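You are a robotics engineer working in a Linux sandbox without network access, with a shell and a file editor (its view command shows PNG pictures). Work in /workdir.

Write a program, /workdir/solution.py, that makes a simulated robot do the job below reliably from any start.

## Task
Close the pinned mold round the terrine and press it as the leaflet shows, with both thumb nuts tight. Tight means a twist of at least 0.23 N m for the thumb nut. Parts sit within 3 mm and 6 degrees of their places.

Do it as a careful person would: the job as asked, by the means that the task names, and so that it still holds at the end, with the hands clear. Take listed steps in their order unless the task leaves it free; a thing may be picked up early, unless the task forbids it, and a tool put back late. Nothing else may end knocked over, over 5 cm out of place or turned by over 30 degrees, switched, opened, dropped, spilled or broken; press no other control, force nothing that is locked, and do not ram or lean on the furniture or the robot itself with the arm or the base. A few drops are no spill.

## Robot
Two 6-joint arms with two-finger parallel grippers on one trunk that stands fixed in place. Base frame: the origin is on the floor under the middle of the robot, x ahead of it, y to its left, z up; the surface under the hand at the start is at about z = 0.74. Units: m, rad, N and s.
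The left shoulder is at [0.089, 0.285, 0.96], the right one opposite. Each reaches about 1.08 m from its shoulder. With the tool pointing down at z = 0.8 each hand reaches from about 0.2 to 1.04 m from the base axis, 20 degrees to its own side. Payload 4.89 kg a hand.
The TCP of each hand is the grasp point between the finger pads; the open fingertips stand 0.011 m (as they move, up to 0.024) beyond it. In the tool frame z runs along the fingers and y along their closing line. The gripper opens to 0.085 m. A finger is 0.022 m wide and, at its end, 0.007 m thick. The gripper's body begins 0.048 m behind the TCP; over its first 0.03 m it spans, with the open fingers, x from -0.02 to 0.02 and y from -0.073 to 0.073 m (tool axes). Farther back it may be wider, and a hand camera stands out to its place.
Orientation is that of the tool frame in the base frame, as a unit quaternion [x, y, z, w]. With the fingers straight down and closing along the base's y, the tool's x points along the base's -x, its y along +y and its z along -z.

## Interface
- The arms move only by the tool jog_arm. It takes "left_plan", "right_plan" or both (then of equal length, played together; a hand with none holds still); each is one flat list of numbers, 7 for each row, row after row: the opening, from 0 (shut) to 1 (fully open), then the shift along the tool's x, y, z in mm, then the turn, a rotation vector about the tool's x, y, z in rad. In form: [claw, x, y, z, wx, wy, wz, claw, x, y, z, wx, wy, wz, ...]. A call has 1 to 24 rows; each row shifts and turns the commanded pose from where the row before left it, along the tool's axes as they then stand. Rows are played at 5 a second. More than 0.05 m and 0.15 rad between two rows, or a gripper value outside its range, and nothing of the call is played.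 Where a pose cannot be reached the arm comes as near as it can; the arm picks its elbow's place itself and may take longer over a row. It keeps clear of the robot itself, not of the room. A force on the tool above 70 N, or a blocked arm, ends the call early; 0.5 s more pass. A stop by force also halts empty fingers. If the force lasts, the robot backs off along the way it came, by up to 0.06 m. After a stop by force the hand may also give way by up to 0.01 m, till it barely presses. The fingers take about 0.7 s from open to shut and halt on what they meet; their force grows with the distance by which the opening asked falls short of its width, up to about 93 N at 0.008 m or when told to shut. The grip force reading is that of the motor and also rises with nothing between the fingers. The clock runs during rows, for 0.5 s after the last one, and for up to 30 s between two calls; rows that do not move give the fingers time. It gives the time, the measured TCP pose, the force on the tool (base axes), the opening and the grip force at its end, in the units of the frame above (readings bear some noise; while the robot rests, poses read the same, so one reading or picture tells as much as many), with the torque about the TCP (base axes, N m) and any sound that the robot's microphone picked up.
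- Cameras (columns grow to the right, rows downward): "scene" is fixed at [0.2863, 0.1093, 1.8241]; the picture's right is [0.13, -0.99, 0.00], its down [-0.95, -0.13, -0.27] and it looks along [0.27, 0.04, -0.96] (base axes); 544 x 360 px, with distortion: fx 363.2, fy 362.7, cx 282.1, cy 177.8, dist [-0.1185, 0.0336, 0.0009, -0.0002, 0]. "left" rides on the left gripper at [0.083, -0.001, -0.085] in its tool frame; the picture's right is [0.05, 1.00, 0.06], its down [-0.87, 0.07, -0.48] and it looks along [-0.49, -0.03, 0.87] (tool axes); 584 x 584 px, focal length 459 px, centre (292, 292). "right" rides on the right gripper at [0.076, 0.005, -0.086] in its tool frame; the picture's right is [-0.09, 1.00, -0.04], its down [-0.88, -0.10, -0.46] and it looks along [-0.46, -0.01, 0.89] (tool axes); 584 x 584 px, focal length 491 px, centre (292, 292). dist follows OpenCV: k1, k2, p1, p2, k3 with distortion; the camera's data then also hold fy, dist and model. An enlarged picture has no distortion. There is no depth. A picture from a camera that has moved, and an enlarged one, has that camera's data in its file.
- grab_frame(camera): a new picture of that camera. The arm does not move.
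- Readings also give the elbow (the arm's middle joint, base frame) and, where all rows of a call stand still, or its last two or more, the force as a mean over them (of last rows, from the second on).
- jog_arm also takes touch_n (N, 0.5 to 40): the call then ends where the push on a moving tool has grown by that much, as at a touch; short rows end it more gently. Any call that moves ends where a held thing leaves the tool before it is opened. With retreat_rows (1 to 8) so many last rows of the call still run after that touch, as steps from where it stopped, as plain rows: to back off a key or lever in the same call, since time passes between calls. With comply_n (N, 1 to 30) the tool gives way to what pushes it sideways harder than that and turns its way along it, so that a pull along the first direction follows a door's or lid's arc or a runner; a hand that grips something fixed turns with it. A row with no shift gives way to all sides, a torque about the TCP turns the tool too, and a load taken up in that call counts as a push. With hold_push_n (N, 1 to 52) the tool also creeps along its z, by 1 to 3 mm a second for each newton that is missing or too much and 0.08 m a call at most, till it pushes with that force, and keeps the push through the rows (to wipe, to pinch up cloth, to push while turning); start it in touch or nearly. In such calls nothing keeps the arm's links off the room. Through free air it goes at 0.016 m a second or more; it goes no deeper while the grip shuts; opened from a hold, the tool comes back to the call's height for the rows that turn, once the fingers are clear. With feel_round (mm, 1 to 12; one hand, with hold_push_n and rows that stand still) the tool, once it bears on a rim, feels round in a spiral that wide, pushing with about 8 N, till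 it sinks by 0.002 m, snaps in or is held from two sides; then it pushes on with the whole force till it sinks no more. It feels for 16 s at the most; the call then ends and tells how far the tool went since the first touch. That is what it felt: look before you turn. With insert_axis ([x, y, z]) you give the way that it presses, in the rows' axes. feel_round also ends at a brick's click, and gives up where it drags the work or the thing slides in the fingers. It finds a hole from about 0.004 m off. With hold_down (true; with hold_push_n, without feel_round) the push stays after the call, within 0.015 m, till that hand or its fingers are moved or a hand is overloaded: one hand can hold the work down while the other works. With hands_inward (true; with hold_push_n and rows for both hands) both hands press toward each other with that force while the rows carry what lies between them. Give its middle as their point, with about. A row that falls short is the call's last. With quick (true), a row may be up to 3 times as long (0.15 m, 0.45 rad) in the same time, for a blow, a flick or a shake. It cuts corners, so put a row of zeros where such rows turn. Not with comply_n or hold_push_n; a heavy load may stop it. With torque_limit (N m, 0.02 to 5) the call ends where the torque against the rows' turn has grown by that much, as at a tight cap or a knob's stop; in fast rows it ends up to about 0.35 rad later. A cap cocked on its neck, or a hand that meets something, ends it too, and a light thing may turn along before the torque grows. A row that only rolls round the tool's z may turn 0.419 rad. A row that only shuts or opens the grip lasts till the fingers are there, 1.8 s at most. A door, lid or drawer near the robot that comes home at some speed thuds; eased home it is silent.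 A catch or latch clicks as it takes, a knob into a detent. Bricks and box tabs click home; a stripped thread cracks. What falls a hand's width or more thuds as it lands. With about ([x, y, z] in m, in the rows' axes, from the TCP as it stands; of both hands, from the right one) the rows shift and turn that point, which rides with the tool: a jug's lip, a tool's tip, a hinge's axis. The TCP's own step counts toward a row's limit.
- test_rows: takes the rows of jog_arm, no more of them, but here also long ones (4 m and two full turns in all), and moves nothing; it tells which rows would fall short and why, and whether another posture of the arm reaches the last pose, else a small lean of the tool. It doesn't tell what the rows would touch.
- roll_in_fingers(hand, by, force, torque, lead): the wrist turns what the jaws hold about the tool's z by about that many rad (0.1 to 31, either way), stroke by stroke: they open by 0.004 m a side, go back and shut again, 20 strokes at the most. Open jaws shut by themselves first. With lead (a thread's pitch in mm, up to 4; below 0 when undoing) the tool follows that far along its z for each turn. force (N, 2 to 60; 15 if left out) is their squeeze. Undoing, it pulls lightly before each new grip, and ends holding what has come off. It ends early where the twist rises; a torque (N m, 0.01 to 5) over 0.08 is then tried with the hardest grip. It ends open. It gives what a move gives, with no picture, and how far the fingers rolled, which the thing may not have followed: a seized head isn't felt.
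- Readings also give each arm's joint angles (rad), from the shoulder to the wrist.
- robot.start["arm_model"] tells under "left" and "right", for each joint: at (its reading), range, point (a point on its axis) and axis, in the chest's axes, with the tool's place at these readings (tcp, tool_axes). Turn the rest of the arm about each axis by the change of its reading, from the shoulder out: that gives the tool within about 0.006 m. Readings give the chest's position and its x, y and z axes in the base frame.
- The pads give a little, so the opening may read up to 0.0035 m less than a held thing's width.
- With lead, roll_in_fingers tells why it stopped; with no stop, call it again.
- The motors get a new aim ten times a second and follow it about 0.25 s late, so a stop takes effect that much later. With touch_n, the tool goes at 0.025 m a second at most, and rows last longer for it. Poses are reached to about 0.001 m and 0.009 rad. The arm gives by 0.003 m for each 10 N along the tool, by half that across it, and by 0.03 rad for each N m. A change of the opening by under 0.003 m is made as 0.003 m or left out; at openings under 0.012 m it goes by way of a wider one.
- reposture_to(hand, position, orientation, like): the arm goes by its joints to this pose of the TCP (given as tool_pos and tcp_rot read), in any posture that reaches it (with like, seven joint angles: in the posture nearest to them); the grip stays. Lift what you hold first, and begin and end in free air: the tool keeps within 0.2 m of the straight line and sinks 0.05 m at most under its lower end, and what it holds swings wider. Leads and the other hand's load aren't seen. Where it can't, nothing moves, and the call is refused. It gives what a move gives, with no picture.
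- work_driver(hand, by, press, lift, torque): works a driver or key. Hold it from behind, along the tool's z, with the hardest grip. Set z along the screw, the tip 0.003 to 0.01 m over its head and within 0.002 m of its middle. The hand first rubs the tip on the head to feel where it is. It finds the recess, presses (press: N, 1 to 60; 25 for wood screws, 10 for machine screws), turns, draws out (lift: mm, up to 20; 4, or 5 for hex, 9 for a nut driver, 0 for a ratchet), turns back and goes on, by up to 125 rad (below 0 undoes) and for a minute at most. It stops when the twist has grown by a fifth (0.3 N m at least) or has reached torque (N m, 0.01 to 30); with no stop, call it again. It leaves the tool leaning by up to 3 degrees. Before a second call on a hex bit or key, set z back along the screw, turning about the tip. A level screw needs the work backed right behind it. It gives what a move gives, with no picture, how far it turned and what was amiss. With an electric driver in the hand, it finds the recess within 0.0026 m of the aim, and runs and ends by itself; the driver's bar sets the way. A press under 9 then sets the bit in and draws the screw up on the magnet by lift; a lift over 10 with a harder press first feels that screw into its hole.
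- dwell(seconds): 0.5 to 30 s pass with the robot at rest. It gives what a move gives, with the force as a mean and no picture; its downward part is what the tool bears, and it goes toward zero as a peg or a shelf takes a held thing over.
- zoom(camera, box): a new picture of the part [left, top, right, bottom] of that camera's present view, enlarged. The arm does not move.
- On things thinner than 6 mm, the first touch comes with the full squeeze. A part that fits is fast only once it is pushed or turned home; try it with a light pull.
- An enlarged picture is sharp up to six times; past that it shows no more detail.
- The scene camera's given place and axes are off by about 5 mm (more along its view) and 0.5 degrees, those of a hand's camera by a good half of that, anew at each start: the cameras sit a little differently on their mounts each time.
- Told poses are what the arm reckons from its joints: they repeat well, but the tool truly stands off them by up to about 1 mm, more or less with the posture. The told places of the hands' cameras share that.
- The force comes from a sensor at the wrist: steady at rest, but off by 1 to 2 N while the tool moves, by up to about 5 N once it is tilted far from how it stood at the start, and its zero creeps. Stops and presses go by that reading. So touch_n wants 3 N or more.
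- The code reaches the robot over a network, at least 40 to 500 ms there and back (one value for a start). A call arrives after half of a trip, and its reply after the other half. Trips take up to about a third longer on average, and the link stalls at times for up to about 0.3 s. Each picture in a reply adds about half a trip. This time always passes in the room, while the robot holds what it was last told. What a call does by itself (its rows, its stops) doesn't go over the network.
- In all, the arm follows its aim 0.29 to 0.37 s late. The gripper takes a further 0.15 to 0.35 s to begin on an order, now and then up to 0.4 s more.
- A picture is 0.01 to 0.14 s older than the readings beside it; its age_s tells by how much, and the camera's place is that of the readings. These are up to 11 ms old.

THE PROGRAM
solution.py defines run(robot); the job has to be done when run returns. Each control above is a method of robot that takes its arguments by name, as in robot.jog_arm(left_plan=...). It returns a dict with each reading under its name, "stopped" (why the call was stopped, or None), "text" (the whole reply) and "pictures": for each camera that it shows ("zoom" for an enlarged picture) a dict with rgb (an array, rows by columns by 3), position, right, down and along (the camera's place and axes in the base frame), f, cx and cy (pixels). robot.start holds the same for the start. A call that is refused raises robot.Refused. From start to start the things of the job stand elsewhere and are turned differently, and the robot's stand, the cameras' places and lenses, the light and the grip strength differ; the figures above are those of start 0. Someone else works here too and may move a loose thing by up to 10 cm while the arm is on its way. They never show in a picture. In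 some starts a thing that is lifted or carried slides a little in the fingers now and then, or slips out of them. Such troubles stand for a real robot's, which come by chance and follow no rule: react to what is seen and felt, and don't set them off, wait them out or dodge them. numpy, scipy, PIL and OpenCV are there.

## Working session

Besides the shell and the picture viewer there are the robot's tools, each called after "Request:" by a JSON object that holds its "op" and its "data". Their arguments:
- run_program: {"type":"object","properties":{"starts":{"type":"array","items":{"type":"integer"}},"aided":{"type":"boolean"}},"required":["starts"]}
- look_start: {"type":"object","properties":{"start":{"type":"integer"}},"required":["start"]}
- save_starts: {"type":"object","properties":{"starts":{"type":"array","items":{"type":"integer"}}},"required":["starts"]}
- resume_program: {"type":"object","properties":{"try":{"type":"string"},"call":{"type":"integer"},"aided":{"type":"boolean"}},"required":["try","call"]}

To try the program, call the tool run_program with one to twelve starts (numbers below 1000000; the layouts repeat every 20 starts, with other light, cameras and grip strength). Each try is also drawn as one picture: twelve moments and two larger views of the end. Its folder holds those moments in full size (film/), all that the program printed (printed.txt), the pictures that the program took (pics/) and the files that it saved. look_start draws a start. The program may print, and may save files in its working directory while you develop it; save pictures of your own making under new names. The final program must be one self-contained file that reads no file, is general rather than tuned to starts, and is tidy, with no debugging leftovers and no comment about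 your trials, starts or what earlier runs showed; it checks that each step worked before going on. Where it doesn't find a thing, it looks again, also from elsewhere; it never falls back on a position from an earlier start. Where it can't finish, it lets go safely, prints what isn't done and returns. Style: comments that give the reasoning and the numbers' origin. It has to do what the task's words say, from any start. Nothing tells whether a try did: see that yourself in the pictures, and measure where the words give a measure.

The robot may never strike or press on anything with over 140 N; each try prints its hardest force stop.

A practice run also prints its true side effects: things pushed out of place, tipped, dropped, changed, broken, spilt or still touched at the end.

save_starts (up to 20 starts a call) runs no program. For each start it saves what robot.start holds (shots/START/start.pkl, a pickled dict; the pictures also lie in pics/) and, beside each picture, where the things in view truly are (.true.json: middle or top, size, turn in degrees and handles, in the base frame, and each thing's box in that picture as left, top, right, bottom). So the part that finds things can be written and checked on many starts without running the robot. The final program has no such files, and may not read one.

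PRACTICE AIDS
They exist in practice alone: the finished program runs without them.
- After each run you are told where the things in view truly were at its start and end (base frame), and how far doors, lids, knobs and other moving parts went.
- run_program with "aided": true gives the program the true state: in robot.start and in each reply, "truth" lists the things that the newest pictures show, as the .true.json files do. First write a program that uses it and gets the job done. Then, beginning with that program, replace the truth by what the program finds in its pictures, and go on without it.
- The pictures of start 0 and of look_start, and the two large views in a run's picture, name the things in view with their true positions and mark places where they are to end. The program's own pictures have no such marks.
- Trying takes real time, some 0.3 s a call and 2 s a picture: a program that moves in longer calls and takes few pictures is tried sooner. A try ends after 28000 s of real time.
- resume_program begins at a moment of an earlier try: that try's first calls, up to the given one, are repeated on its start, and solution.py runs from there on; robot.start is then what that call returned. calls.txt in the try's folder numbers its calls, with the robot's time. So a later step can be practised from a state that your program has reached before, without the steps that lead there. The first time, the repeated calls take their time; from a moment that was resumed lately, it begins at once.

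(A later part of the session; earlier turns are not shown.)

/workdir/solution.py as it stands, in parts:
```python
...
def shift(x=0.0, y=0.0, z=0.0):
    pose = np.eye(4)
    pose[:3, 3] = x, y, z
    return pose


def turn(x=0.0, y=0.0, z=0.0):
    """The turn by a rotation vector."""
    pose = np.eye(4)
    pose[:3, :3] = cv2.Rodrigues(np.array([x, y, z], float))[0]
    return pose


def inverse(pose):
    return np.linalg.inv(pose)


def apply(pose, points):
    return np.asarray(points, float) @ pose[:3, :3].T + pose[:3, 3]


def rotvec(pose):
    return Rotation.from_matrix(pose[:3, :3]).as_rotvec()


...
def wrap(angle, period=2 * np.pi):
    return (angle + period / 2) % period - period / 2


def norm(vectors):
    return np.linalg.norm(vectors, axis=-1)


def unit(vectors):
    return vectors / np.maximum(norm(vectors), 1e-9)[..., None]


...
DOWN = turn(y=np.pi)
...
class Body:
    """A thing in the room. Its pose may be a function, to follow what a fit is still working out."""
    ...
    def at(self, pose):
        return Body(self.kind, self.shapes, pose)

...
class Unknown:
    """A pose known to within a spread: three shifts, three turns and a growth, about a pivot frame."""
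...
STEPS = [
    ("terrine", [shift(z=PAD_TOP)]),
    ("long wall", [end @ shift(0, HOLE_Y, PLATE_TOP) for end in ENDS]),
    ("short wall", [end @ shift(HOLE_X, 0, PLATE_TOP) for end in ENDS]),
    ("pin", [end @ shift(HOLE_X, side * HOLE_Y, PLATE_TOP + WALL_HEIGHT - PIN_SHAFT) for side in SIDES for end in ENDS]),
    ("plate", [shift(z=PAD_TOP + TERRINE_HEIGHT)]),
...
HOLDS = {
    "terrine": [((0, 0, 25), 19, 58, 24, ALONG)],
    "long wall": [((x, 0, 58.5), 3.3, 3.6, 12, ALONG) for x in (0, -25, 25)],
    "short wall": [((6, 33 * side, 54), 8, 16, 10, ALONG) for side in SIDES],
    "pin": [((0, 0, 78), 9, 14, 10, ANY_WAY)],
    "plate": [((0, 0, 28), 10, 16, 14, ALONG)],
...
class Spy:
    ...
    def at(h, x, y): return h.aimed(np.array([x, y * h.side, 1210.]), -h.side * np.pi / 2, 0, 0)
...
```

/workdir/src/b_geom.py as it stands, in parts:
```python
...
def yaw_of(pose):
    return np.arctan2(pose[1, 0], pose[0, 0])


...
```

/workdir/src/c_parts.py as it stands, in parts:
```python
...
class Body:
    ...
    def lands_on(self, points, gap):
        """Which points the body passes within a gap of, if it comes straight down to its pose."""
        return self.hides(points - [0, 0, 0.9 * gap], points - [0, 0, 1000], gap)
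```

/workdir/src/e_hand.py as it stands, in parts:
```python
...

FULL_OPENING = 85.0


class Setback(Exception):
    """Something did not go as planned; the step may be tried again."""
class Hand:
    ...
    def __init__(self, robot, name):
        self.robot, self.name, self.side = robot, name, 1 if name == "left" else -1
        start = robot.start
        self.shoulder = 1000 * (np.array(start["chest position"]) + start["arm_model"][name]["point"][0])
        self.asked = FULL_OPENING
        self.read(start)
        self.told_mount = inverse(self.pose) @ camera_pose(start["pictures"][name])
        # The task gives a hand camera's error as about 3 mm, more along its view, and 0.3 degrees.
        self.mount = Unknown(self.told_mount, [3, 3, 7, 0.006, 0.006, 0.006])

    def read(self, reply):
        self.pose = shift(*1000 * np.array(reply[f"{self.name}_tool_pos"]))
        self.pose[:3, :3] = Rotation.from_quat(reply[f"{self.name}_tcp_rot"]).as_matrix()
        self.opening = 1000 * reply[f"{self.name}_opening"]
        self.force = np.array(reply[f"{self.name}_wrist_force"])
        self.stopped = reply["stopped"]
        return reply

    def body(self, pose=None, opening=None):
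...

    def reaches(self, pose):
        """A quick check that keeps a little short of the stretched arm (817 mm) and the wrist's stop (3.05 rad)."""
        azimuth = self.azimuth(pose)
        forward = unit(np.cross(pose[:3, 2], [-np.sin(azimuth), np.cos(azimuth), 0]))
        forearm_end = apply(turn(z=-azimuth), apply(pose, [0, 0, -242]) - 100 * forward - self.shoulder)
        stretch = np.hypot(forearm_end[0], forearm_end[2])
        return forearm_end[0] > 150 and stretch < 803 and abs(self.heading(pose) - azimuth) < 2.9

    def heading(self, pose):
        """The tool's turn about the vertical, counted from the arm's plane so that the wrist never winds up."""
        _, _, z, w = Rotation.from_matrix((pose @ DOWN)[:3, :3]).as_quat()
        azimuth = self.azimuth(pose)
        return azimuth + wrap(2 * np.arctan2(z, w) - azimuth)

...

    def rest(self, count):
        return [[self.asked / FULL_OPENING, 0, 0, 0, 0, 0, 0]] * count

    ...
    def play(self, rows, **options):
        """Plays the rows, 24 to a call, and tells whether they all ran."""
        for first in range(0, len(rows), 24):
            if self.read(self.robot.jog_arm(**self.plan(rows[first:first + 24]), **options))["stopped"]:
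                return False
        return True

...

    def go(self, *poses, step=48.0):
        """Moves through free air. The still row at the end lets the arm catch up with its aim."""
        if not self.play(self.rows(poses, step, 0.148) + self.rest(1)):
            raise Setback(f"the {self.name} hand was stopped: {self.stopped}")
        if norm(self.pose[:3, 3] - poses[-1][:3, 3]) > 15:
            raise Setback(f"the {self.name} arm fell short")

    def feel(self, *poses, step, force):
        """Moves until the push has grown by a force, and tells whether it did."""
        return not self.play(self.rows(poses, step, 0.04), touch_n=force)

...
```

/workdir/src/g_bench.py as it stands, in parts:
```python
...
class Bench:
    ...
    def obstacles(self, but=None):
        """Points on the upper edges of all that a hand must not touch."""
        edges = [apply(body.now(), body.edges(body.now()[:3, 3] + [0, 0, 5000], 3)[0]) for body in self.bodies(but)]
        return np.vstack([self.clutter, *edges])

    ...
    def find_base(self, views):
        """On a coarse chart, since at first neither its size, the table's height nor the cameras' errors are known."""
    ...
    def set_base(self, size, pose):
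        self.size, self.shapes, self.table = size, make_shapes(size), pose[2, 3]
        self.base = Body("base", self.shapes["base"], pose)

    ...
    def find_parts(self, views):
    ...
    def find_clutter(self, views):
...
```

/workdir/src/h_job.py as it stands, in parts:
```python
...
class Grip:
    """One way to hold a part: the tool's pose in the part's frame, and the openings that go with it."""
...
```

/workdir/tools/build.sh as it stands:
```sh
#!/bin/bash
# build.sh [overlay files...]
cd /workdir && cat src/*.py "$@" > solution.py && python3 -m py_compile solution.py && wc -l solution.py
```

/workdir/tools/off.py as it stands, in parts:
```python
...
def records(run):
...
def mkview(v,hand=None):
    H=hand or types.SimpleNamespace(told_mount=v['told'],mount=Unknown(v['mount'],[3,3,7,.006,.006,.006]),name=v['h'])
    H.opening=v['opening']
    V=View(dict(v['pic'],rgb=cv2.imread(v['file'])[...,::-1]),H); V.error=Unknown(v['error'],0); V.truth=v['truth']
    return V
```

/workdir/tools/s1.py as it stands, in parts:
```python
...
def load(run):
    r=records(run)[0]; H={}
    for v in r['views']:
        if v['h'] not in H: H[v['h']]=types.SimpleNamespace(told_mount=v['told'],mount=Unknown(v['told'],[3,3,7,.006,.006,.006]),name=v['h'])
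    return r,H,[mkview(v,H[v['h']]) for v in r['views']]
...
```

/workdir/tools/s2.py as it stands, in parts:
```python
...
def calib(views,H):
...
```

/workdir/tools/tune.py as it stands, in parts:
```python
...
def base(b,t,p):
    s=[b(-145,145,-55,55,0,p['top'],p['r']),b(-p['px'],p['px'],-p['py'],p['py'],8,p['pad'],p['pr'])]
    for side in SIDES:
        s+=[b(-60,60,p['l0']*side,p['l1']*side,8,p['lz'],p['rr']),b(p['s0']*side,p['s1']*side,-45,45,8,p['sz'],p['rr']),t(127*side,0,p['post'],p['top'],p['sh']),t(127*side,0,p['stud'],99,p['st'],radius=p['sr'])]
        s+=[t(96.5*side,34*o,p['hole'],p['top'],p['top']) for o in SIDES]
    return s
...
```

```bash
        pose = Unknown(load.pose, [3, 0.5, 3, 0.02, 0.08, spin], inverse(load.pose) @ self.grip.pinch)
        load.pose = self.bench.examine(self.hand, load, pose, [{0: play, 2: play, 4: play / 50} for play in (2, 8)])

    def line_up(self, height):
        """Brings the part to a height over its goal, until a look finds that it has not slid on the way."""
        for _ in range(4):
            self.hand.approach(self.over_goal(height=height + 6), self.over_goal(height=height))
            self.measure()
            if self.held_off()[0] < 1.5:
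                break

    def lower(self, x, y):
        """Lowers the part, a little aside of the measured line, until it rests on something."""
        hand, kind, size = self.hand, self.part.kind, self.bench.size
        entry = size * ENTRY[kind]
        if kind == "terrine":
            # Half the 7 N that would dent it.
            return hand.feel(self.over_goal(height=-3), step=1, force=3.5)
        way = [self.over_goal(x, y, entry - 4)]
        if kind == "short wall":
            way = [self.over_goal(x + row[0], y + row[1], size * row[2], *row[3:]) for row in ASKEW]
        if not hand.feel(*way, step=1.5, force=5) and kind != "nut":
            hand.feel(self.over_goal(x, y, -5), step=3, force=6 if kind == "plate" else 10)

    def start_thread(self):
        """Turns the nut on under a light push, and tells by a pull whether the thread has taken it."""
        hand, stud = self.hand, self.bench.base.pose @ self.goal
        poses = [stud @ turn(z=-angle) @ inverse(stud) @ hand.pose for angle in np.arange(0.14, FIRST_TURN, 0.14)]
        hand.play(hand.rows(poses, 48, 0.148), hold_push_n=5, insert_axis=[float(way) for way in -hand.pose[2, :3]])
        pressed = hand.pose
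        # The arm gives 0.3 mm a newton: 1.5 mm take the push off, and as much again makes a pull of 5 N.
        hand.go(shift(z=1.5) @ pressed)
        taken = hand.feel(shift(z=8) @ pressed, step=0.5, force=4)
        if taken:
            hand.go(shift(z=1.5) @ pressed)
        return taken

    def put_in(self):
        hand, kind = self.hand, self.part.kind
        self.bench.travel(hand, self.over_goal())
        self.measure()
        height = self.bench.size * ENTRY[kind] + 5
        for x, y in ((0, 0), (0, 0), (0, 0.8), (0, -0.8), (0.8, 0), (-0.8, 0), (0, 1.5), (0, -1.5), (1.5, 0), (-1.5, 0)):
            self.line_up(height)
            self.lower(x, y)
            # The lowest ledge that a part can catch on is 3.5 mm over its seat; for a pin it is 6 mm.
            if self.start_thread() if kind == "nut" else self.held_off()[1] < (3.5 if kind == "pin" else 2):
                return
            hand.go(shift(z=height - self.held_off()[1]) @ hand.pose, step=8)
        raise Setback(f"the {kind} does not go in")

    def let_go(self):
        self.hand.load = None
        self.hand.open_to(max(self.grip.width, self.hand.opening) + 7)
        self.hand.go(self.bench.aloft(self.hand, shift(z=25) @ self.hand.pose), step=20)

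    def put_back(self):
        """Leaves the hand empty and clear, with the part where it came from if the fingers still have it."""
        if self.hand.load:
            pose = self.part.pose @ inverse(self.hand.load.pose)
            self.bench.travel(self.hand, pose)
            self.hand.feel(shift(z=60) @ pose, shift(z=-5) @ pose, step=3, force=4)
        self.let_go()

    def carry_out(self):
        bench, part = self.bench, self.part
        try:
            self.take()
            self.put_in()
        except Setback:
            self.put_back()
            raise
        part.pose = self.hand.pose @ self.hand.load.pose
        seat = inverse(bench.base.pose) @ part.pose
        self.let_go()
        seat = bench.examine(self.hand, part, Unknown(seat, [1.5, 1.5, 1, 0.02, 0.02, 0.02]), [{0: 2, 1: 2}])
        part.pose = bench.base.pose @ seat
        if offset_from(self.goal, part, seat)[0] > 3:
            raise Setback(f"the {part.kind} did not stay in its place")
        bench.loose.remove(part)
        bench.placed.append(part.at(lambda: bench.base.pose @ seat))


def offset_from(goal, part, pose):
    """How far a part's corners lie beside their places in the goal, and how high over it its foot is."""
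    off, corners = inverse(goal) @ pose, part.corners()
    if SYMMETRY[part.kind] not in (1, 2):
        off = off @ turn(z=-yaw_of(off))
    return norm((apply(off, corners) - corners)[:, :2]).max(), off[2, 3]


def choose(bench, kind, seat):
    """The cheapest part, hand, grip and turn of the seat: upright, on the hand's own side and clear of all else."""
    turns, options = SYMMETRY[kind] or 12, []
    goals = [seat @ turn(z=2 * np.pi * index / turns) for index in range(turns)]
    points = {part: bench.obstacles(part) for part in bench.loose if part.kind == kind}
    for part, hand, hold, lean in itertools.product(points, bench.hands, HOLDS[kind], LEANS):
        for grip in (Grip(bench.size, hold, heading, lean) for heading in hold[-1]):
            options.append((grip.cost + max(-hand.side * part.pose[1, 3], 0) / 60, part, hand, grip))
    watchers = {hand: unit(bench.lookout(bench.other(hand))[:2, 3] - bench.base.pose[:2, 3]) for hand in bench.hands}
    lowest, best = BLOCKED, None
    for cost, part, hand, grip in sorted(options, key=lambda option: option[0]):
        take = part.pose @ grip.tool
        if cost > lowest or not (hand.reaches(take) and hand.reaches(shift(z=60) @ take)):
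            continue
        cost += hand.crowding(take, grip.opening, points[part])
        for goal in goals:
            put = bench.base.pose @ goal @ grip.tool
            # The two cameras tell most, and the fingers hide least, with some 120 degrees between their views.
            total = cost + 0.5 * abs(put[:2, 0] @ watchers[hand] + 0.45) + 0.05 * abs(hand.winding(put) - hand.winding(take))
            room_to_turn = kind != "nut" or hand.winding(put) > FIRST_TURN - 2.7
            if total < lowest and room_to_turn and hand.reaches(put) and hand.reaches(shift(z=150) @ put):
                total += hand.crowding(put, grip.width + 7, points[part])
                if total < lowest:
                    lowest, best = total, Transfer(bench, hand, part, grip, goal)
    if best is None:
        raise Setback(f"no {kind} was found that a hand can get at")
    return best


def fit_part(bench, kind, seat):
    choose(bench, kind, seat).carry_out()


def tighten(bench, kind, seat):
    """Runs a started nut down its stud, centring the hand anew between calls, since the base may creep."""
    nut = min((body for body in bench.placed if body.kind == kind),
              key=lambda body: norm((body.now() - bench.base.pose @ seat)[:2, 3]))
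    # How its lobes stand is not known once it has been rolled, so it is looked for as a round thing.
    nut.shapes = [Tube(0, 0, shape.girth, shape.bottom, shape.top, shape.bores) for shape in nut.shapes]
    hand, grip = bench.hands[int(nut.now()[1, 3] < 0)], Grip(bench.size, HOLDS[kind][0], 0, 0)
    height = (inverse(bench.base.pose @ seat) @ nut.now())[2, 3]

    def around():
        return shift(*apply(bench.base.pose @ seat, [0, 0, height])) @ grip.tool

    def measured():
        pose = Unknown(seat @ shift(z=height), [0.5, 0.5, 3])
        return bench.examine(hand, nut, pose, [{2: 2}, {2: 16}])[2, 3] - seat[2, 3]

    bench.watch(bench.other(hand))
    hand.asked = grip.opening
    bench.travel(hand, shift(z=50) @ around())
    height = measured()
    try:
        # The stud has about 50 rad of thread, and a call rolls about 16.
        for _ in range(7):
            hand.approach(around())
            before = hand.pose[2, 3]
            hand.read(hand.robot.roll_in_fingers(hand=hand.name, by=31, force=20, torque=TORQUE, lead=PITCH))
            tight = "rose to the torque" in hand.stopped
            height -= before - hand.pose[2, 3]
            hand.open_to(grip.opening)
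            height = measured()
            if tight and height < 2.5:
                return
        raise Setback("a thumb nut does not come tight")
    finally:
        hand.go(shift(z=60) @ hand.pose, step=20)


def run(robot):
    bench = Bench(robot)
    jobs = [(fit_part, kind, seat) for kind, seats in STEPS for seat in seats]
    jobs += [(tighten, kind, seat) for _, kind, seat in jobs if kind == "nut"]
    setbacks, unsure = 0, True
    while jobs and setbacks < 5:
        work, kind, seat = jobs[0]
        try:
            if unsure:
                bench.survey()
            work(bench, kind, shift(*(bench.size - 1) * seat[:3, 3]) @ seat)
        except (Setback, robot.Refused) as trouble:
            print(f"Setback: {trouble}")
            setbacks, unsure = setbacks + 1, True
        else:
            setbacks, unsure = 0, False
            del jobs[0]
    if jobs:
        print("Not done:", ", ".join(f"{'tighten' if work is tighten else 'fit'} {kind}" for work, kind, _ in jobs))
    else:
        print("The mold is closed and pressed, and both thumb nuts are tight.")
E
cat > exp/dev.py <<'E'


# ======================= DEV OVERLAY (never in the final file) =======================
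import pickle, time, traceback
np.set_printoptions(precision=2, suppress=True, linewidth=200)
KINDS = {'terrine press base': 'base', 'pork terrine': 'terrine', 'long mold wall': 'long wall', 'short mold wall': 'short wall',
         'mold pin': 'pin', 'pressing plate': 'plate', 'press bar': 'bar', 'press spacer': 'spacer', 'thumb nut': 'nut'}
DEV = dict(n=0, t=0, truth=None, log=open('log.txt', 'w'), lines=[], pics=[], goal=np.eye(4), r=None)
def log(*a):
    print(f"[{DEV['t']:6.1f} #{DEV['n']}]", *a, file=DEV['log'], flush=True)
def p6(T):
    return f"{T[:3, 3].round(1)} {(rotvec(T) * 1000).round(0)}"
class Spy:
    def __init__(s, robot): s._r = robot; s.start = robot.start; s.Refused = robot.Refused
    def __getattr__(s, name):
        def call(**kw):
            try: r = getattr(s._r, name)(**kw)
            except s.Refused as e:
                log('REFUSED', name, e); raise
            DEV['n'] += 1; DEV['t'] = r.get('t', DEV['t'])
            if 'left_wrist_force' in r: DEV['r'] = r
            if r.get('truth'): DEV['truth'] = r['truth']
            if name == 'zoom':
                DEV['pic'] = dict(n=DEV['n'], pic=dict(r['pictures']['zoom'], rgb=None), truth=r.get('truth'))
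            if r.get('stopped') and 'as much as was asked' not in r['stopped']: log('  STOP', name, r['stopped'])
            extra = [l for l in r['text'].split('\n') if not l.startswith(('t:', 'left_', 'right_', 'chest', 'left joints', 'right joints')) and l != 'every row is in reach' and l != r.get('stopped')]
            if extra and name != 'zoom': log('  TEXT', name, ' | '.join(extra)[:400])
            return r
        return call
def wrapm(cls, name, after=None, before=None):
    f = getattr(cls, name)
    def g(self, *a, **k):
        b = before(self, *a, **k) if before else None
        t0 = time.process_time(); r = None
        try:
            r = f(self, *a, **k)
            return r
        finally:
            DEV['cpu'] = time.process_time() - t0
            try:
                if after: after(self, r, b, *a, **k)
            except Exception: log('DEVERR', traceback.format_exc()[-300:])
    setattr(cls, name, g)
wrapm(Setback, '__init__', lambda s, r, b, *a: log('SETBACK', *a))
def drawv(view, lines):
    im = np.clip(view.rgb[..., ::-1] * min(1.6, 120 / np.median(view.rgb)), 0, 255).astype(np.uint8).copy()
    for l in lines:
        if l.view is view:
            for p, w in zip(l.pixels(), l.support()):
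                cv2.circle(im, tuple(int(q) for q in np.round(p * 8)), 6, (0, 255, 0) if w > 0.4 else (0, 0, 255), -1, cv2.LINE_AA, 3)
    return im
_fit = fit
def fit(lines, *a, **k):
    DEV['lines'] = lines
    return _fit(lines, *a, **k)
_match = match
def match(lines):
    m = _match(lines); DEV.setdefault('m', []).append(round(m, 2)); return m
def vrec(v): return dict(v.rec, h=v.hand.name, opening=v.opening, told=v.hand.told_mount, mount=v.hand.mount(), error=v.error())
def record(**k):
    with open('rec.pkl', 'ab') as f: pickle.dump(k, f)
def _vi(s, r, b, pic, hand): s.rec = DEV['pic']; s.rgb = np.ascontiguousarray(pic['rgb'], np.uint8)
wrapm(View, '__init__', _vi)
wrapm(Bench, '__init__', lambda s, *a: DEV.update(job=s))
def snap(tag, views=None, **more):
    draw = views is None
    views = views or list(dict.fromkeys(l.view for l in DEV['lines'])); J = DEV['job']
    record(tag=tag, n=DEV['n'], views=[vrec(v) for v in views], size=J.size, table=J.table, base=J.base.pose if J.base else None,
           bodies=[(b.kind, b.now()) for b in dict.fromkeys(l.body for l in DEV['lines'])], mounts=[h.mount() for h in J.hands], told=[h.told_mount for h in J.hands],
           placed=[(b.kind, b.now()) for b in J.placed], loose=[(b.kind, b.now()) for b in J.loose], **more)
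    if views and draw:
        cv2.imwrite(f"o{DEV['n']:03d}_{tag.replace(' ', '')}.jpg", np.hstack([cv2.resize(drawv(v, DEV['lines']), (584, 584)) for v in views[:6]]))
def matches():
    return ' '.join(f"{l.body.kind[:2]}{len(l.points)}:{_match([l]):.2f}" for l in DEV['lines'])
def force(h): return np.array(DEV['r'][h.name + '_wrist_force']).round(1)
def _moved(self, r, b, *poses, **k):
    e = poses[-1].copy(); d = self.pose @ inverse(e); d[:3, 3] = self.pose[:3, 3] - e[:3, 3]
    log('   ', 'feel' if 'force' in k else 'go', self.name[0], self.pose[:3, 3].round(0), 'err', p6(d), 'F', force(self), 'w', round(self.opening, 1), 'TOUCH' if r else '')
wrapm(Hand, 'go', _moved); wrapm(Hand, 'feel', _moved)
wrapm(Hand, 'open_to', lambda s, r, b, w: log('    open_to', round(w, 1), '->', round(s.opening, 1), 'F', force(s)))
def _cal(s, r, b, *a):
    log('CAL size', round(s.size, 4), 'base', p6(s.base.pose), [h.mount.offset[:3] for h in s.hands], matches()); snap('cal')
wrapm(Bench, 'calibrate', _cal)
wrapm(Bench, 'sweep', lambda s, r, b: DEV.update(sweep=r))
def _sv(s, r, b):
    log('SURVEY', len(s.loose), 'loose', len(s.clutter), 'clutter', 'cpu', round(DEV['cpu']), ' '.join(f'{p.kind[:5]}{p.pose[:3, 3].round(0) - [0, 0, round(s.table)]}' for p in s.loose)); snap('survey', DEV.pop('sweep'), clutter=s.clutter)
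wrapm(Bench, 'survey', _sv)
def _co(s):
    DEV['goal'] = s.goal
    log('CHOOSE', s.part.kind, s.part.pose[:3, 3].round(0), s.hand.name, 'lean', round(180 - np.degrees(tilt_of(s.grip.tool))), 'at', s.grip.tool[:3, 3].round(0), 'goal', s.goal[:3, 3].round(0))
wrapm(Transfer, 'take', None, _co)
def _ref(s, r, b, *a, **k):
    part = s.part
    log('  confirm', part.kind, p6(inverse(b) @ part.pose), 'z', round(part.pose[2, 3] - s.bench.table, 1), matches()); snap('r' + part.kind, before=b)
wrapm(Transfer, 'confirm', _ref, lambda s, *a, **k: s.part.pose.copy())
def _exa(s, r, b, hand, part, pose, *a):
    r = pose() if r is None else r
    d = pose.after @ inverse(b[1]) @ r @ inverse(pose.after)
    log('  measure' if hand.load else '  INSPECT', part.kind, 'dbase', p6(inverse(b[0]) @ s.base.pose), 'dpart', p6(d),
        'OFF', p6(inverse(s.base.pose @ DEV['goal']) @ (hand.pose if hand.load else s.base.pose) @ r), matches(), DEV['m'][1::2])
    snap(('m' if hand.load else 'i') + part.kind, before=b, after=r, pivot=inverse(pose.after), spread=pose.spread, goal=DEV['goal'])
def _exb(s, hand, part, pose, *a):
    DEV['m'] = []; return s.base.pose.copy(), pose()
wrapm(Bench, 'examine', _exa, _exb)
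wrapm(Transfer, 'lower', lambda s, r, b, *a: log('   lowered', a, np.array(s.held_off())))
wrapm(Transfer, 'start_thread', lambda s, r, b, *a: log('   THREAD', r, np.array(s.held_off())))
_tighten = tighten
def tighten(bench, kind, seat):
    DEV['goal'] = seat; log('TIGHTEN'); return _tighten(bench, kind, seat)
_run = run
def run(robot):
    try: _run(Spy(robot))
    except Exception:
        log(traceback.format_exc()); print(traceback.format_exc()[-400:])
    print('time', DEV['t'], 'calls', DEV['n'])
E
python3 - <<'E'
p='/workdir/src/f_hand.py'; s=open(p).read()
s=s.replace('''    def open_to(self''','''    def approach(self, *poses):
        """Moves near things, where nothing should be in the way but a touch must do no harm."""
        if self.feel(*poses, step=5, force=6):
            raise Setback(f"the {self.name} hand met something on its way")

    def open_to(self''')
open(p,'w').write(s)
p='/workdir/tools/off.py'; s=open(p).read()
s=s.replace("for f in sorted(glob.glob('/workdir/src/*.py')): exec(compile(open(f).read(),f,'exec'))","for f in sorted(glob.glob('/workdir/src/*.py')): exec(compile(open(f).read(),f,'exec'))")
s+='''
class FakeRobot:
    Refused=KeyError
    def __init__(s): s.start=pickle.load(open('/workdir/shots/0/start.pkl','rb'))
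def mkbench(r):
    """Bench in the state of a record; returns (bench, views)."""
    B=Bench(FakeRobot()); H={h.name:h for h in B.hands}
    for v in r['views']:
        h=H[v['h']]; h.told_mount=v['told']; h.mount=Unknown(v['mount'],[3,3,7,.006,.006,.006])
    views=[mkview(v,H[v['h']]) for v in r['views']]
    if r.get('base') is not None:
        B.set_base(r['size'],r['base']); B.table=r['table']
        B.loose=[Body(k,B.shapes[k],p) for k,p in r['loose']]; B.placed=[Body(k,B.shapes[k],p) for k,p in r['placed']]
    if 'clutter' in r: B.clutter=r['clutter']
    return B,views
'''
open(p,'w').write(s)
E
cat > tools/s4.py <<'E'
exec(open('/workdir/tools/s2.py').read())
for run in sys.argv[1:]:
    r=records(run)[0]; B,views=mkbench(r); t0=time.time()
    size,pose=B.find_base(views[::2]); print(run,round(size,3),pose[2,3].round(1),err(r,'base',pose),round(time.time()-t0,1))
    size,table=calib(views,{h.name:h for h in B.hands}); pose[2,3]=table; B.set_base(size,pose); B.set_base(*B.find_base(views[::2]))
    B.find_parts(views[::2]); B.find_clutter(views); print('  ',len(B.loose),len(B.clutter),round(time.time()-t0,1),' '.join(f'{p.kind[:5]}{err(r,p.kind,p.pose)[0]},z{p.pose[2,3]-table:.0f},{match(outlines(views[::2],[p],B.bodies(p))):.2f}' for p in B.loose))
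    out=[]
    for kind,seats in STEPS:
        for seat in seats:
            seat=shift(*(B.size-1)*seat[:3,3])@seat; t0=time.time()
            try: T=choose(B,kind,seat)
            except Setback as e: print('   ',e); continue
            pts=B.obstacles(T.part)
            out.append(f'{kind[:5]} {T.hand.name[0]}{180-np.degrees(tilt_of(T.grip.tool)):.0f} c{T.hand.crowding(T.part.pose@T.grip.tool,T.grip.opening,pts)}/{T.hand.crowding(B.base.pose@T.goal@T.grip.tool,T.grip.width+7,pts)} {time.time()-t0:.0f}s')
            B.loose.remove(T.part); B.placed.append(T.part.at(B.base.pose@T.goal))
    print('  ',' | '.join(out))
E
python3 tools/s4.py 013_start20 013_start22 013_start25 013_start26 013_start27 013_start28
```

```text
bash: git: command not found
bash: git: command not found
bash: git: command not found
bash: git: command not found
bash: git: command not found
Traceback (most recent call last):
  File "<stdin>", line 39, in <module>
FileNotFoundError: [Errno 2] No such file or directory: '/workdir/src/f_hand.py'
Traceback (most recent call last):
  File "<stdin>", line 1, in <module>
FileNotFoundError: [Errno 2] No such file or directory: '/workdir/src/f_hand.py'
Traceback (most recent call last):
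  File "/workdir/tools/s4.py", line 3, in <module>
    r=records(run)[0]; B,views=mkbench(r); t0=time.time()
                               ^^^^^^^
NameError: name 'mkbench' is not defined. Did you mean: 'Bench'?
```

```bash
cd /workdir && rm -f .gitignore; cp solution.py exp/old_solution_013.txt; mv src/d_zchart.py src/e_chart.py; mv src/e_hand.py src/f_hand.py
python3 - <<'E'
p='/workdir/src/f_hand.py'; s=open(p).read()
a=s.index('    def reaches('); b=s.index('    def heading(')
s=s[:a]+'''    def wrist_joints(self, pose):
        azimuth, last = self.azimuth(pose), apply(pose, [0, 0, -242])
        across = np.array([-np.sin(azimuth), np.cos(azimuth), 0])
        middle = last - 100 * unit(np.cross(pose[:3, 2], across))
        return np.array([middle + 134 * self.side * across, middle, last])

    def reaches(self, pose):
        """A quick check that keeps a little short of the stretched arm (817 mm) and the wrist's stop (3.05 rad)."""
        forearm_end = apply(turn(z=-self.azimuth(pose)), self.wrist_joints(pose)[0] - self.shoulder)
        return forearm_end[0] > 150 and norm(forearm_end) < 803 and abs(self.winding(pose)) < 2.9

    def winding(self, pose):
        """The tool's turn about the vertical, counted from the arm's plane."""
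        upright = pose @ DOWN
        return wrap(np.arctan2(upright[1, 0] - upright[0, 1], upright[0, 0] + upright[1, 1]) - self.azimuth(pose))

    def way(self, start, goal, step, swing):
        """Poses on the straight line, at most step mm and swing rad apart, that never turn through the wrist's stop."""

        def numbers(pose):
            heading = self.azimuth(pose) + self.winding(pose)
            return np.array([*pose[:3, 3], *rotvec(pose @ DOWN @ turn(z=-heading))[:2], heading])

        first, last = numbers(start), numbers(goal)
        for count in itertools.count(int(max(norm(last[:3] - first[:3]) / step, norm(last[3:] - first[3:]) / swing)) + 2):
            poses = [shift(*at[:3]) @ turn(*at[3:5]) @ turn(z=at[5]) @ DOWN for at in np.linspace(first, last, count)]
            if all(norm(rotvec(inverse(before) @ after)) <= swing for before, after in zip(poses, poses[1:])):
                return poses[1:]

    def rows(self, goals, step, swing, pause=0):
        rows, last = [], self.pose
        for goal in goals:
            for pose in self.way(last, goal, step, swing):
                move, last = inverse(last) @ pose, pose
                rows.append([self.asked / FULL_OPENING, *move[:3, 3], *rotvec(move)])
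            rows += self.rest(pause)
        return rows

'''+s[s.index('    def rest('):]
a=s.index('    def go('); b=s.index('    def feel(')
s=s[:a]+'''    def go(self, *poses, step=48.0):
        """Moves through free air. The arm lags by two rows, so it pauses that long at each pose, not to cut the corner."""
        for goals in (poses, poses[-1:]):
            if not self.play(self.rows(goals, step, 0.148, 2)[:-1]):
                raise Setback(f"the {self.name} hand was stopped: {self.stopped}")
            if norm(self.pose[:3, 3] - poses[-1][:3, 3]) < 5:
                return
        raise Setback(f"the {self.name} arm fell short")

'''+s[b:]
s=s.replace('''        self.stopped = reply["stopped"]
        return reply
''','''        self.stopped = reply["stopped"] or ""
        if "left the tool" in self.stopped and self.load:
            lost, self.load = self.load, None
            raise Setback(f"the {lost.kind} slipped out of the fingers")
        return reply
''')
s=s.replace('''        self.asked = FULL_OPENING
        self.read(start)''','''        # The load is what the fingers hold, with its pose in the tool frame.
        self.asked, self.load = FULL_OPENING, None
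        self.read(start)''')
s=s.replace('''        self.force = np.array(reply[f"{self.name}_wrist_force"])\n''','')
s+='''
    def crowding(self, pose, opening, points):
        """A cost that grows as the hand, coming straight down, passes closer to any of the points."""
        # The wrist's joints are about 65 mm in radius; only a leaning hand brings them low.
        for joint in self.wrist_joints(pose):
            if np.any(norm(points[points[:, 2] > joint[2] - 75, :2] - joint[:2]) < 75):
                return BLOCKED
        body, cost = self.body(pose, opening), 0
        points = points[(norm(points[:, :2] - pose[:2, 3]) < 250) & (points[:, 2] > pose[2, 3] - 80)]
        for gap, price in ((10, 0.3), (5, 0.7), (2.5, 2), (1, 6), (0, BLOCKED)):
            points = points[body.lands_on(points, gap)]
            if not len(points):
                break
            cost = price
        return cost
'''
s=s.replace("FULL_OPENING = 85.0\n","FULL_OPENING = 85.0\nBLOCKED = 100.0\n")
s=s.replace('''    def open_to(self''','''    def approach(self, *poses):
        """Moves near things, where nothing should be in the way but a touch must do no harm."""
        if self.feel(*poses, step=5, force=6):
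            raise Setback(f"the {self.name} hand met something on its way")

    def open_to(self''')
open(p,'w').write(s)
p='/workdir/tools/off.py'; s=open(p).read()
s+='''
class FakeRobot:
    Refused=KeyError
    def __init__(s): s.start=pickle.load(open('/workdir/shots/0/start.pkl','rb'))
def mkbench(r):
    """Bench in the state of a record; returns (bench, views)."""
    B=Bench(FakeRobot()); H={h.name:h for h in B.hands}
    for v in r['views']:
        h=H[v['h']]; h.told_mount=v['told']; h.mount=Unknown(v['mount'],[3,3,7,.006,.006,.006])
    views=[mkview(v,H[v['h']]) for v in r['views']]
    if r.get('base') is not None:
        B.set_base(r['size'],r['base']); B.table=r['table']
        B.loose=[Body(k,B.shapes[k],p) for k,p in r['loose']]; B.placed=[Body(k,B.shapes[k],p) for k,p in r['placed']]
    if 'clutter' in r: B.clutter=r['clutter']
    return B,views
'''
open(p,'w').write(s)
E
python3 tools/s4.py 013_start20 013_start22 013_start25 013_start26 013_start27 013_start28
```

```text
013_start20 1.05 737.4 (1, 0) 2.3
   16 1727 18.2 bar1,z-0,0.71 plate1,z-1,0.73 terri1,z4,0.74 rack999,z-1,0.80 long 1,z0,0.62 long 1,z0,0.62 short3,z-0,0.59 short3,z0,0.58 pin1,z5,0.82 pin1,z5,0.69 pin2,z5,0.62 pin0,z5,0.61 nut1,z-1,0.79 nut0,z-1,0.77 space1,z-1,0.76 space1,z-0,0.72
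   terri r0 c0/0 0s | long  l0 c0/0 0s | long  l0 c0/0 0s | short l10 c0/0.7 1s | short l10 c0/0.7 0s | pin l0 c0/0 0s | pin l0 c0/0 0s | pin l0 c0/0 0s | pin l0 c0/0 0s | plate r0 c0/0 0s | bar l0 c0/0 0s | space r0 c0/0 0s | space r10 c0.3/0 0s | nut r0 c0/0 0s | nut l0 c0/0 0s
013_start22 0.957 743.3 (5, 0) 2.7
   16 724 17.5 bar0,z1,0.81 plate1,z2,0.74 terri1,z0,0.59 rack999,z0,0.77 long 1,z-0,0.65 long 0,z0,0.62 short3,z1,0.66 short2,z1,0.63 pin1,z6,0.71 pin0,z6,0.65 pin1,z6,0.66 pin1,z6,0.65 nut1,z0,0.81 nut1,z-0,0.79 space1,z1,0.80 space1,z0,0.74
    no short wall was found that a hand can get at
   terri r0 c0/0 0s | long  l0 c0/0 0s | long  l0 c0/0 0s | short r10 c0/0.7 1s | pin r0 c0/0 0s | pin r0 c0/0 0s | pin r0 c0/0 0s | pin r10 c0/0 0s | plate r0 c0/0 0s | bar r0 c0/0 0s | space r0 c0/0 0s | space l0 c0/0 0s | nut r0 c0/0 0s | nut l0 c0/0 0s
013_start25 0.955 735.7 (1, 0) 2.5
   16 2330 18.3 bar1,z0,0.86 plate1,z-0,0.73 terri1,z7,0.69 rack999,z-0,0.80 long 1,z0,0.59 long 1,z-1,0.57 short2,z1,0.56 short2,z1,0.54 pin1,z6,0.73 pin1,z6,0.74 pin1,z6,0.74 pin0,z6,0.72 nut0,z0,0.88 nut1,z0,0.88 space1,z0,0.81 space1,z2,0.73
   terri r0 c0/0 0s | long  l0 c0/0 0s | long  l0 c0/0 0s | short l10 c0/0.7 1s | short l10 c0/0.7 0s | pin l0 c0/0 0s | pin l0 c0/0 0s | pin r0 c0/0 0s | pin r0 c0/0 0s | plate r0 c0/0 0s | bar r0 c0.3/0 0s | space l0 c0/0 0s | space r0 c0/0 0s | nut r0 c0/0 0s | nut r0 c0/0 0s
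013_start26 1.04 747.3 (4, 0) 3.1
   16 2536 19.8 bar1,z-0,0.91 plate0,z-0,0.73 terri1,z-1,0.84 rack999,z-1,0.87 long 1,z-0,0.69 long 1,z-0,0.69 short3,z0,0.68 short3,z-0,0.68 pin1,z6,0.82 pin1,z6,0.82 pin1,z6,0.81 pin1,z6,0.72 nut0,z0,0.90 nut1,z0,0.89 space0,z-0,0.89 space0,z0,0.88
   terri r0 c0/0 0s | long  l0 c0/0 0s | long  l0 c0/0 0s | short l10 c0/0.7 1s | short r10 c0/0.7 0s | pin r0 c0/0 1s | pin r0 c0/0 0s | pin r0 c0/0 0s | pin r0 c0/0 0s | plate r0 c0/0 0s | bar l0 c0.3/0 0s | space l0 c0/0 0s | space r0 c0.3/0 0s | nut r0 c0/0 0s | nut l0 c0/0 0s
013_start27 1.053 734.2 (2, 0) 2.7
   16 2042 19.3 bar0,z-0,0.88 plate1,z-2,0.75 terri1,z8,0.60 rack999,z-0,0.85 long 1,z-0,0.71 long 1,z0,0.69 short2,z-0,0.65 short2,z0,0.64 pin2,z6,0.82 pin2,z6,0.77 pin2,z6,0.74 pin2,z6,0.72 nut1,z0,0.88 nut1,z-1,0.82 space1,z1,0.87 space1,z0,0.82
   terri r0 c0/0 0s | long  l0 c0/0 0s | long  l0 c0/0 0s | short l10 c0/0.3 0s | short l10 c0/0.3 0s | pin r0 c0/0 0s | pin l0 c0/0 0s | pin l0 c0/0 0s | pin l0 c0/0 0s | plate r0 c0/0 0s | bar r0 c0/0 0s | space r0 c0/0 0s | space l0 c0/0 0s | nut r0 c0/0 0s | nut l0 c0/0 0s
013_start28 1.051 745.7 (2, 0) 2.3
   16 2137 19.1 bar0,z0,0.89 plate1,z-1,0.70 terri0,z5,0.65 rack999,z-0,0.85 long 0,z-0,0.71 long 0,z-0,0.69 short2,z-0,0.72 short2,z0,0.69 pin1,z6,0.73 pin1,z6,0.72 pin1,z6,0.72 pin1,z5,0.69 nut0,z0,0.92 nut1,z-1,0.83 space1,z0,0.93 space1,z0,0.84
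   terri r0 c0/0 0s | long  l0 c0/0 0s | long  l10 c0/0 0s | short l10 c0/0.7 0s | short l0 c0/2 0s | pin r0 c0/0 0s | pin r0 c0/0 0s | pin r0 c0/0 0s | pin r0 c0/0 0s | plate r0 c0/0 0s | bar l10 c0/0 0s | space l0 c0/0 0s | space l0 c0/0 0s | nut r0 c0/0 0s | nut l0 c0/0 0s
```

```bash
cd /workdir && tools/build.sh exp/dev.py && cat > /tmp/a.py <<'E'
exec(open('/workdir/tools/s2.py').read())
r=records('013_start22')[0]; B,views=mkbench(r)
size,pose=B.find_base(views[::2])
size,table=calib(views,{h.name:h for h in B.hands}); pose[2,3]=table; B.set_base(size,pose); B.set_base(*B.find_base(views[::2]))
B.find_parts(views[::2]); B.find_clutter(views)
pickle.dump(dict(views=[],base=B.base.pose,size=B.size,table=B.table,loose=[(b.kind,b.pose) for b in B.loose],placed=[],clutter=B.clutter),open('/tmp/b22.pkl','wb'))
cv2.imwrite('/workdir/v/a.png',np.hstack([cv2.imread(r['views'][i]['file']) for i in (4,16)]))
part=max((p for p in B.loose if p.kind=='short wall'),key=lambda p:p.pose[0,3]); pts=B.obstacles(part)
print(part.pose[:3,3],np.degrees(yaw_of(part.pose)))
for hand in B.hands:
  for hold in HOLDS['short wall']:
    for heading in hold[-1]:
      for lean in np.radians([-45,-32,-20,20,32,45]):
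        g=Grip(B.size,hold,heading,lean); take=part.pose@g.tool
        if hand.reaches(take):
            puts=[B.base.pose@shift(*(B.size-1)*s[:3,3])@s@g.tool for s in STEPS[2][1]]
            print(hand.name,hold[0],round(heading,1),round(np.degrees(lean)),hand.reaches(shift(z=60)@take),hand.crowding(take,g.opening,pts),[(hand.reaches(p),hand.crowding(p,g.width+7,pts)) for p in puts])
E
python3 /tmp/a.py
```

```text
1335 solution.py
[990.    97.15 747.1 ] -169.79789189274774
left (6, 33, 54) 0 32 True 0 [(np.True_, 100.0), (np.True_, 100.0)]
left (6, 33, 54) 0 45 True 0 [(np.True_, 100.0), (np.False_, 100.0)]
left (6, 33, 54) 3.1 -45 True 0 [(np.True_, 100.0), (np.False_, 100.0)]
left (6, 33, 54) 3.1 -32 True 0 [(np.True_, 100.0), (np.True_, 100.0)]
left (6, -33, 54) 0 20 True 0 [(np.True_, 100.0), (np.True_, 100.0)]
left (6, -33, 54) 0 32 True 0 [(np.True_, 100.0), (np.True_, 100.0)]
left (6, -33, 54) 0 45 True 0 [(np.True_, 100.0), (np.True_, 100.0)]
left (6, -33, 54) 3.1 -45 True 0 [(np.True_, 100.0), (np.True_, 100.0)]
left (6, -33, 54) 3.1 -32 True 0 [(np.True_, 100.0), (np.True_, 100.0)]
left (6, -33, 54) 3.1 -20 True 0 [(np.True_, 100.0), (np.True_, 100.0)]
left (-9.3, -11, 58.5) -1.6 45 False 0 [(np.True_, 0), (np.True_, 0)]
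left (-9.3, -11, 58.5) 1.6 -45 False 0 [(np.False_, 0), (np.True_, 0)]
right (6, 33, 54) 3.1 -45 True 0 [(np.True_, 100.0), (np.True_, 100.0)]
```

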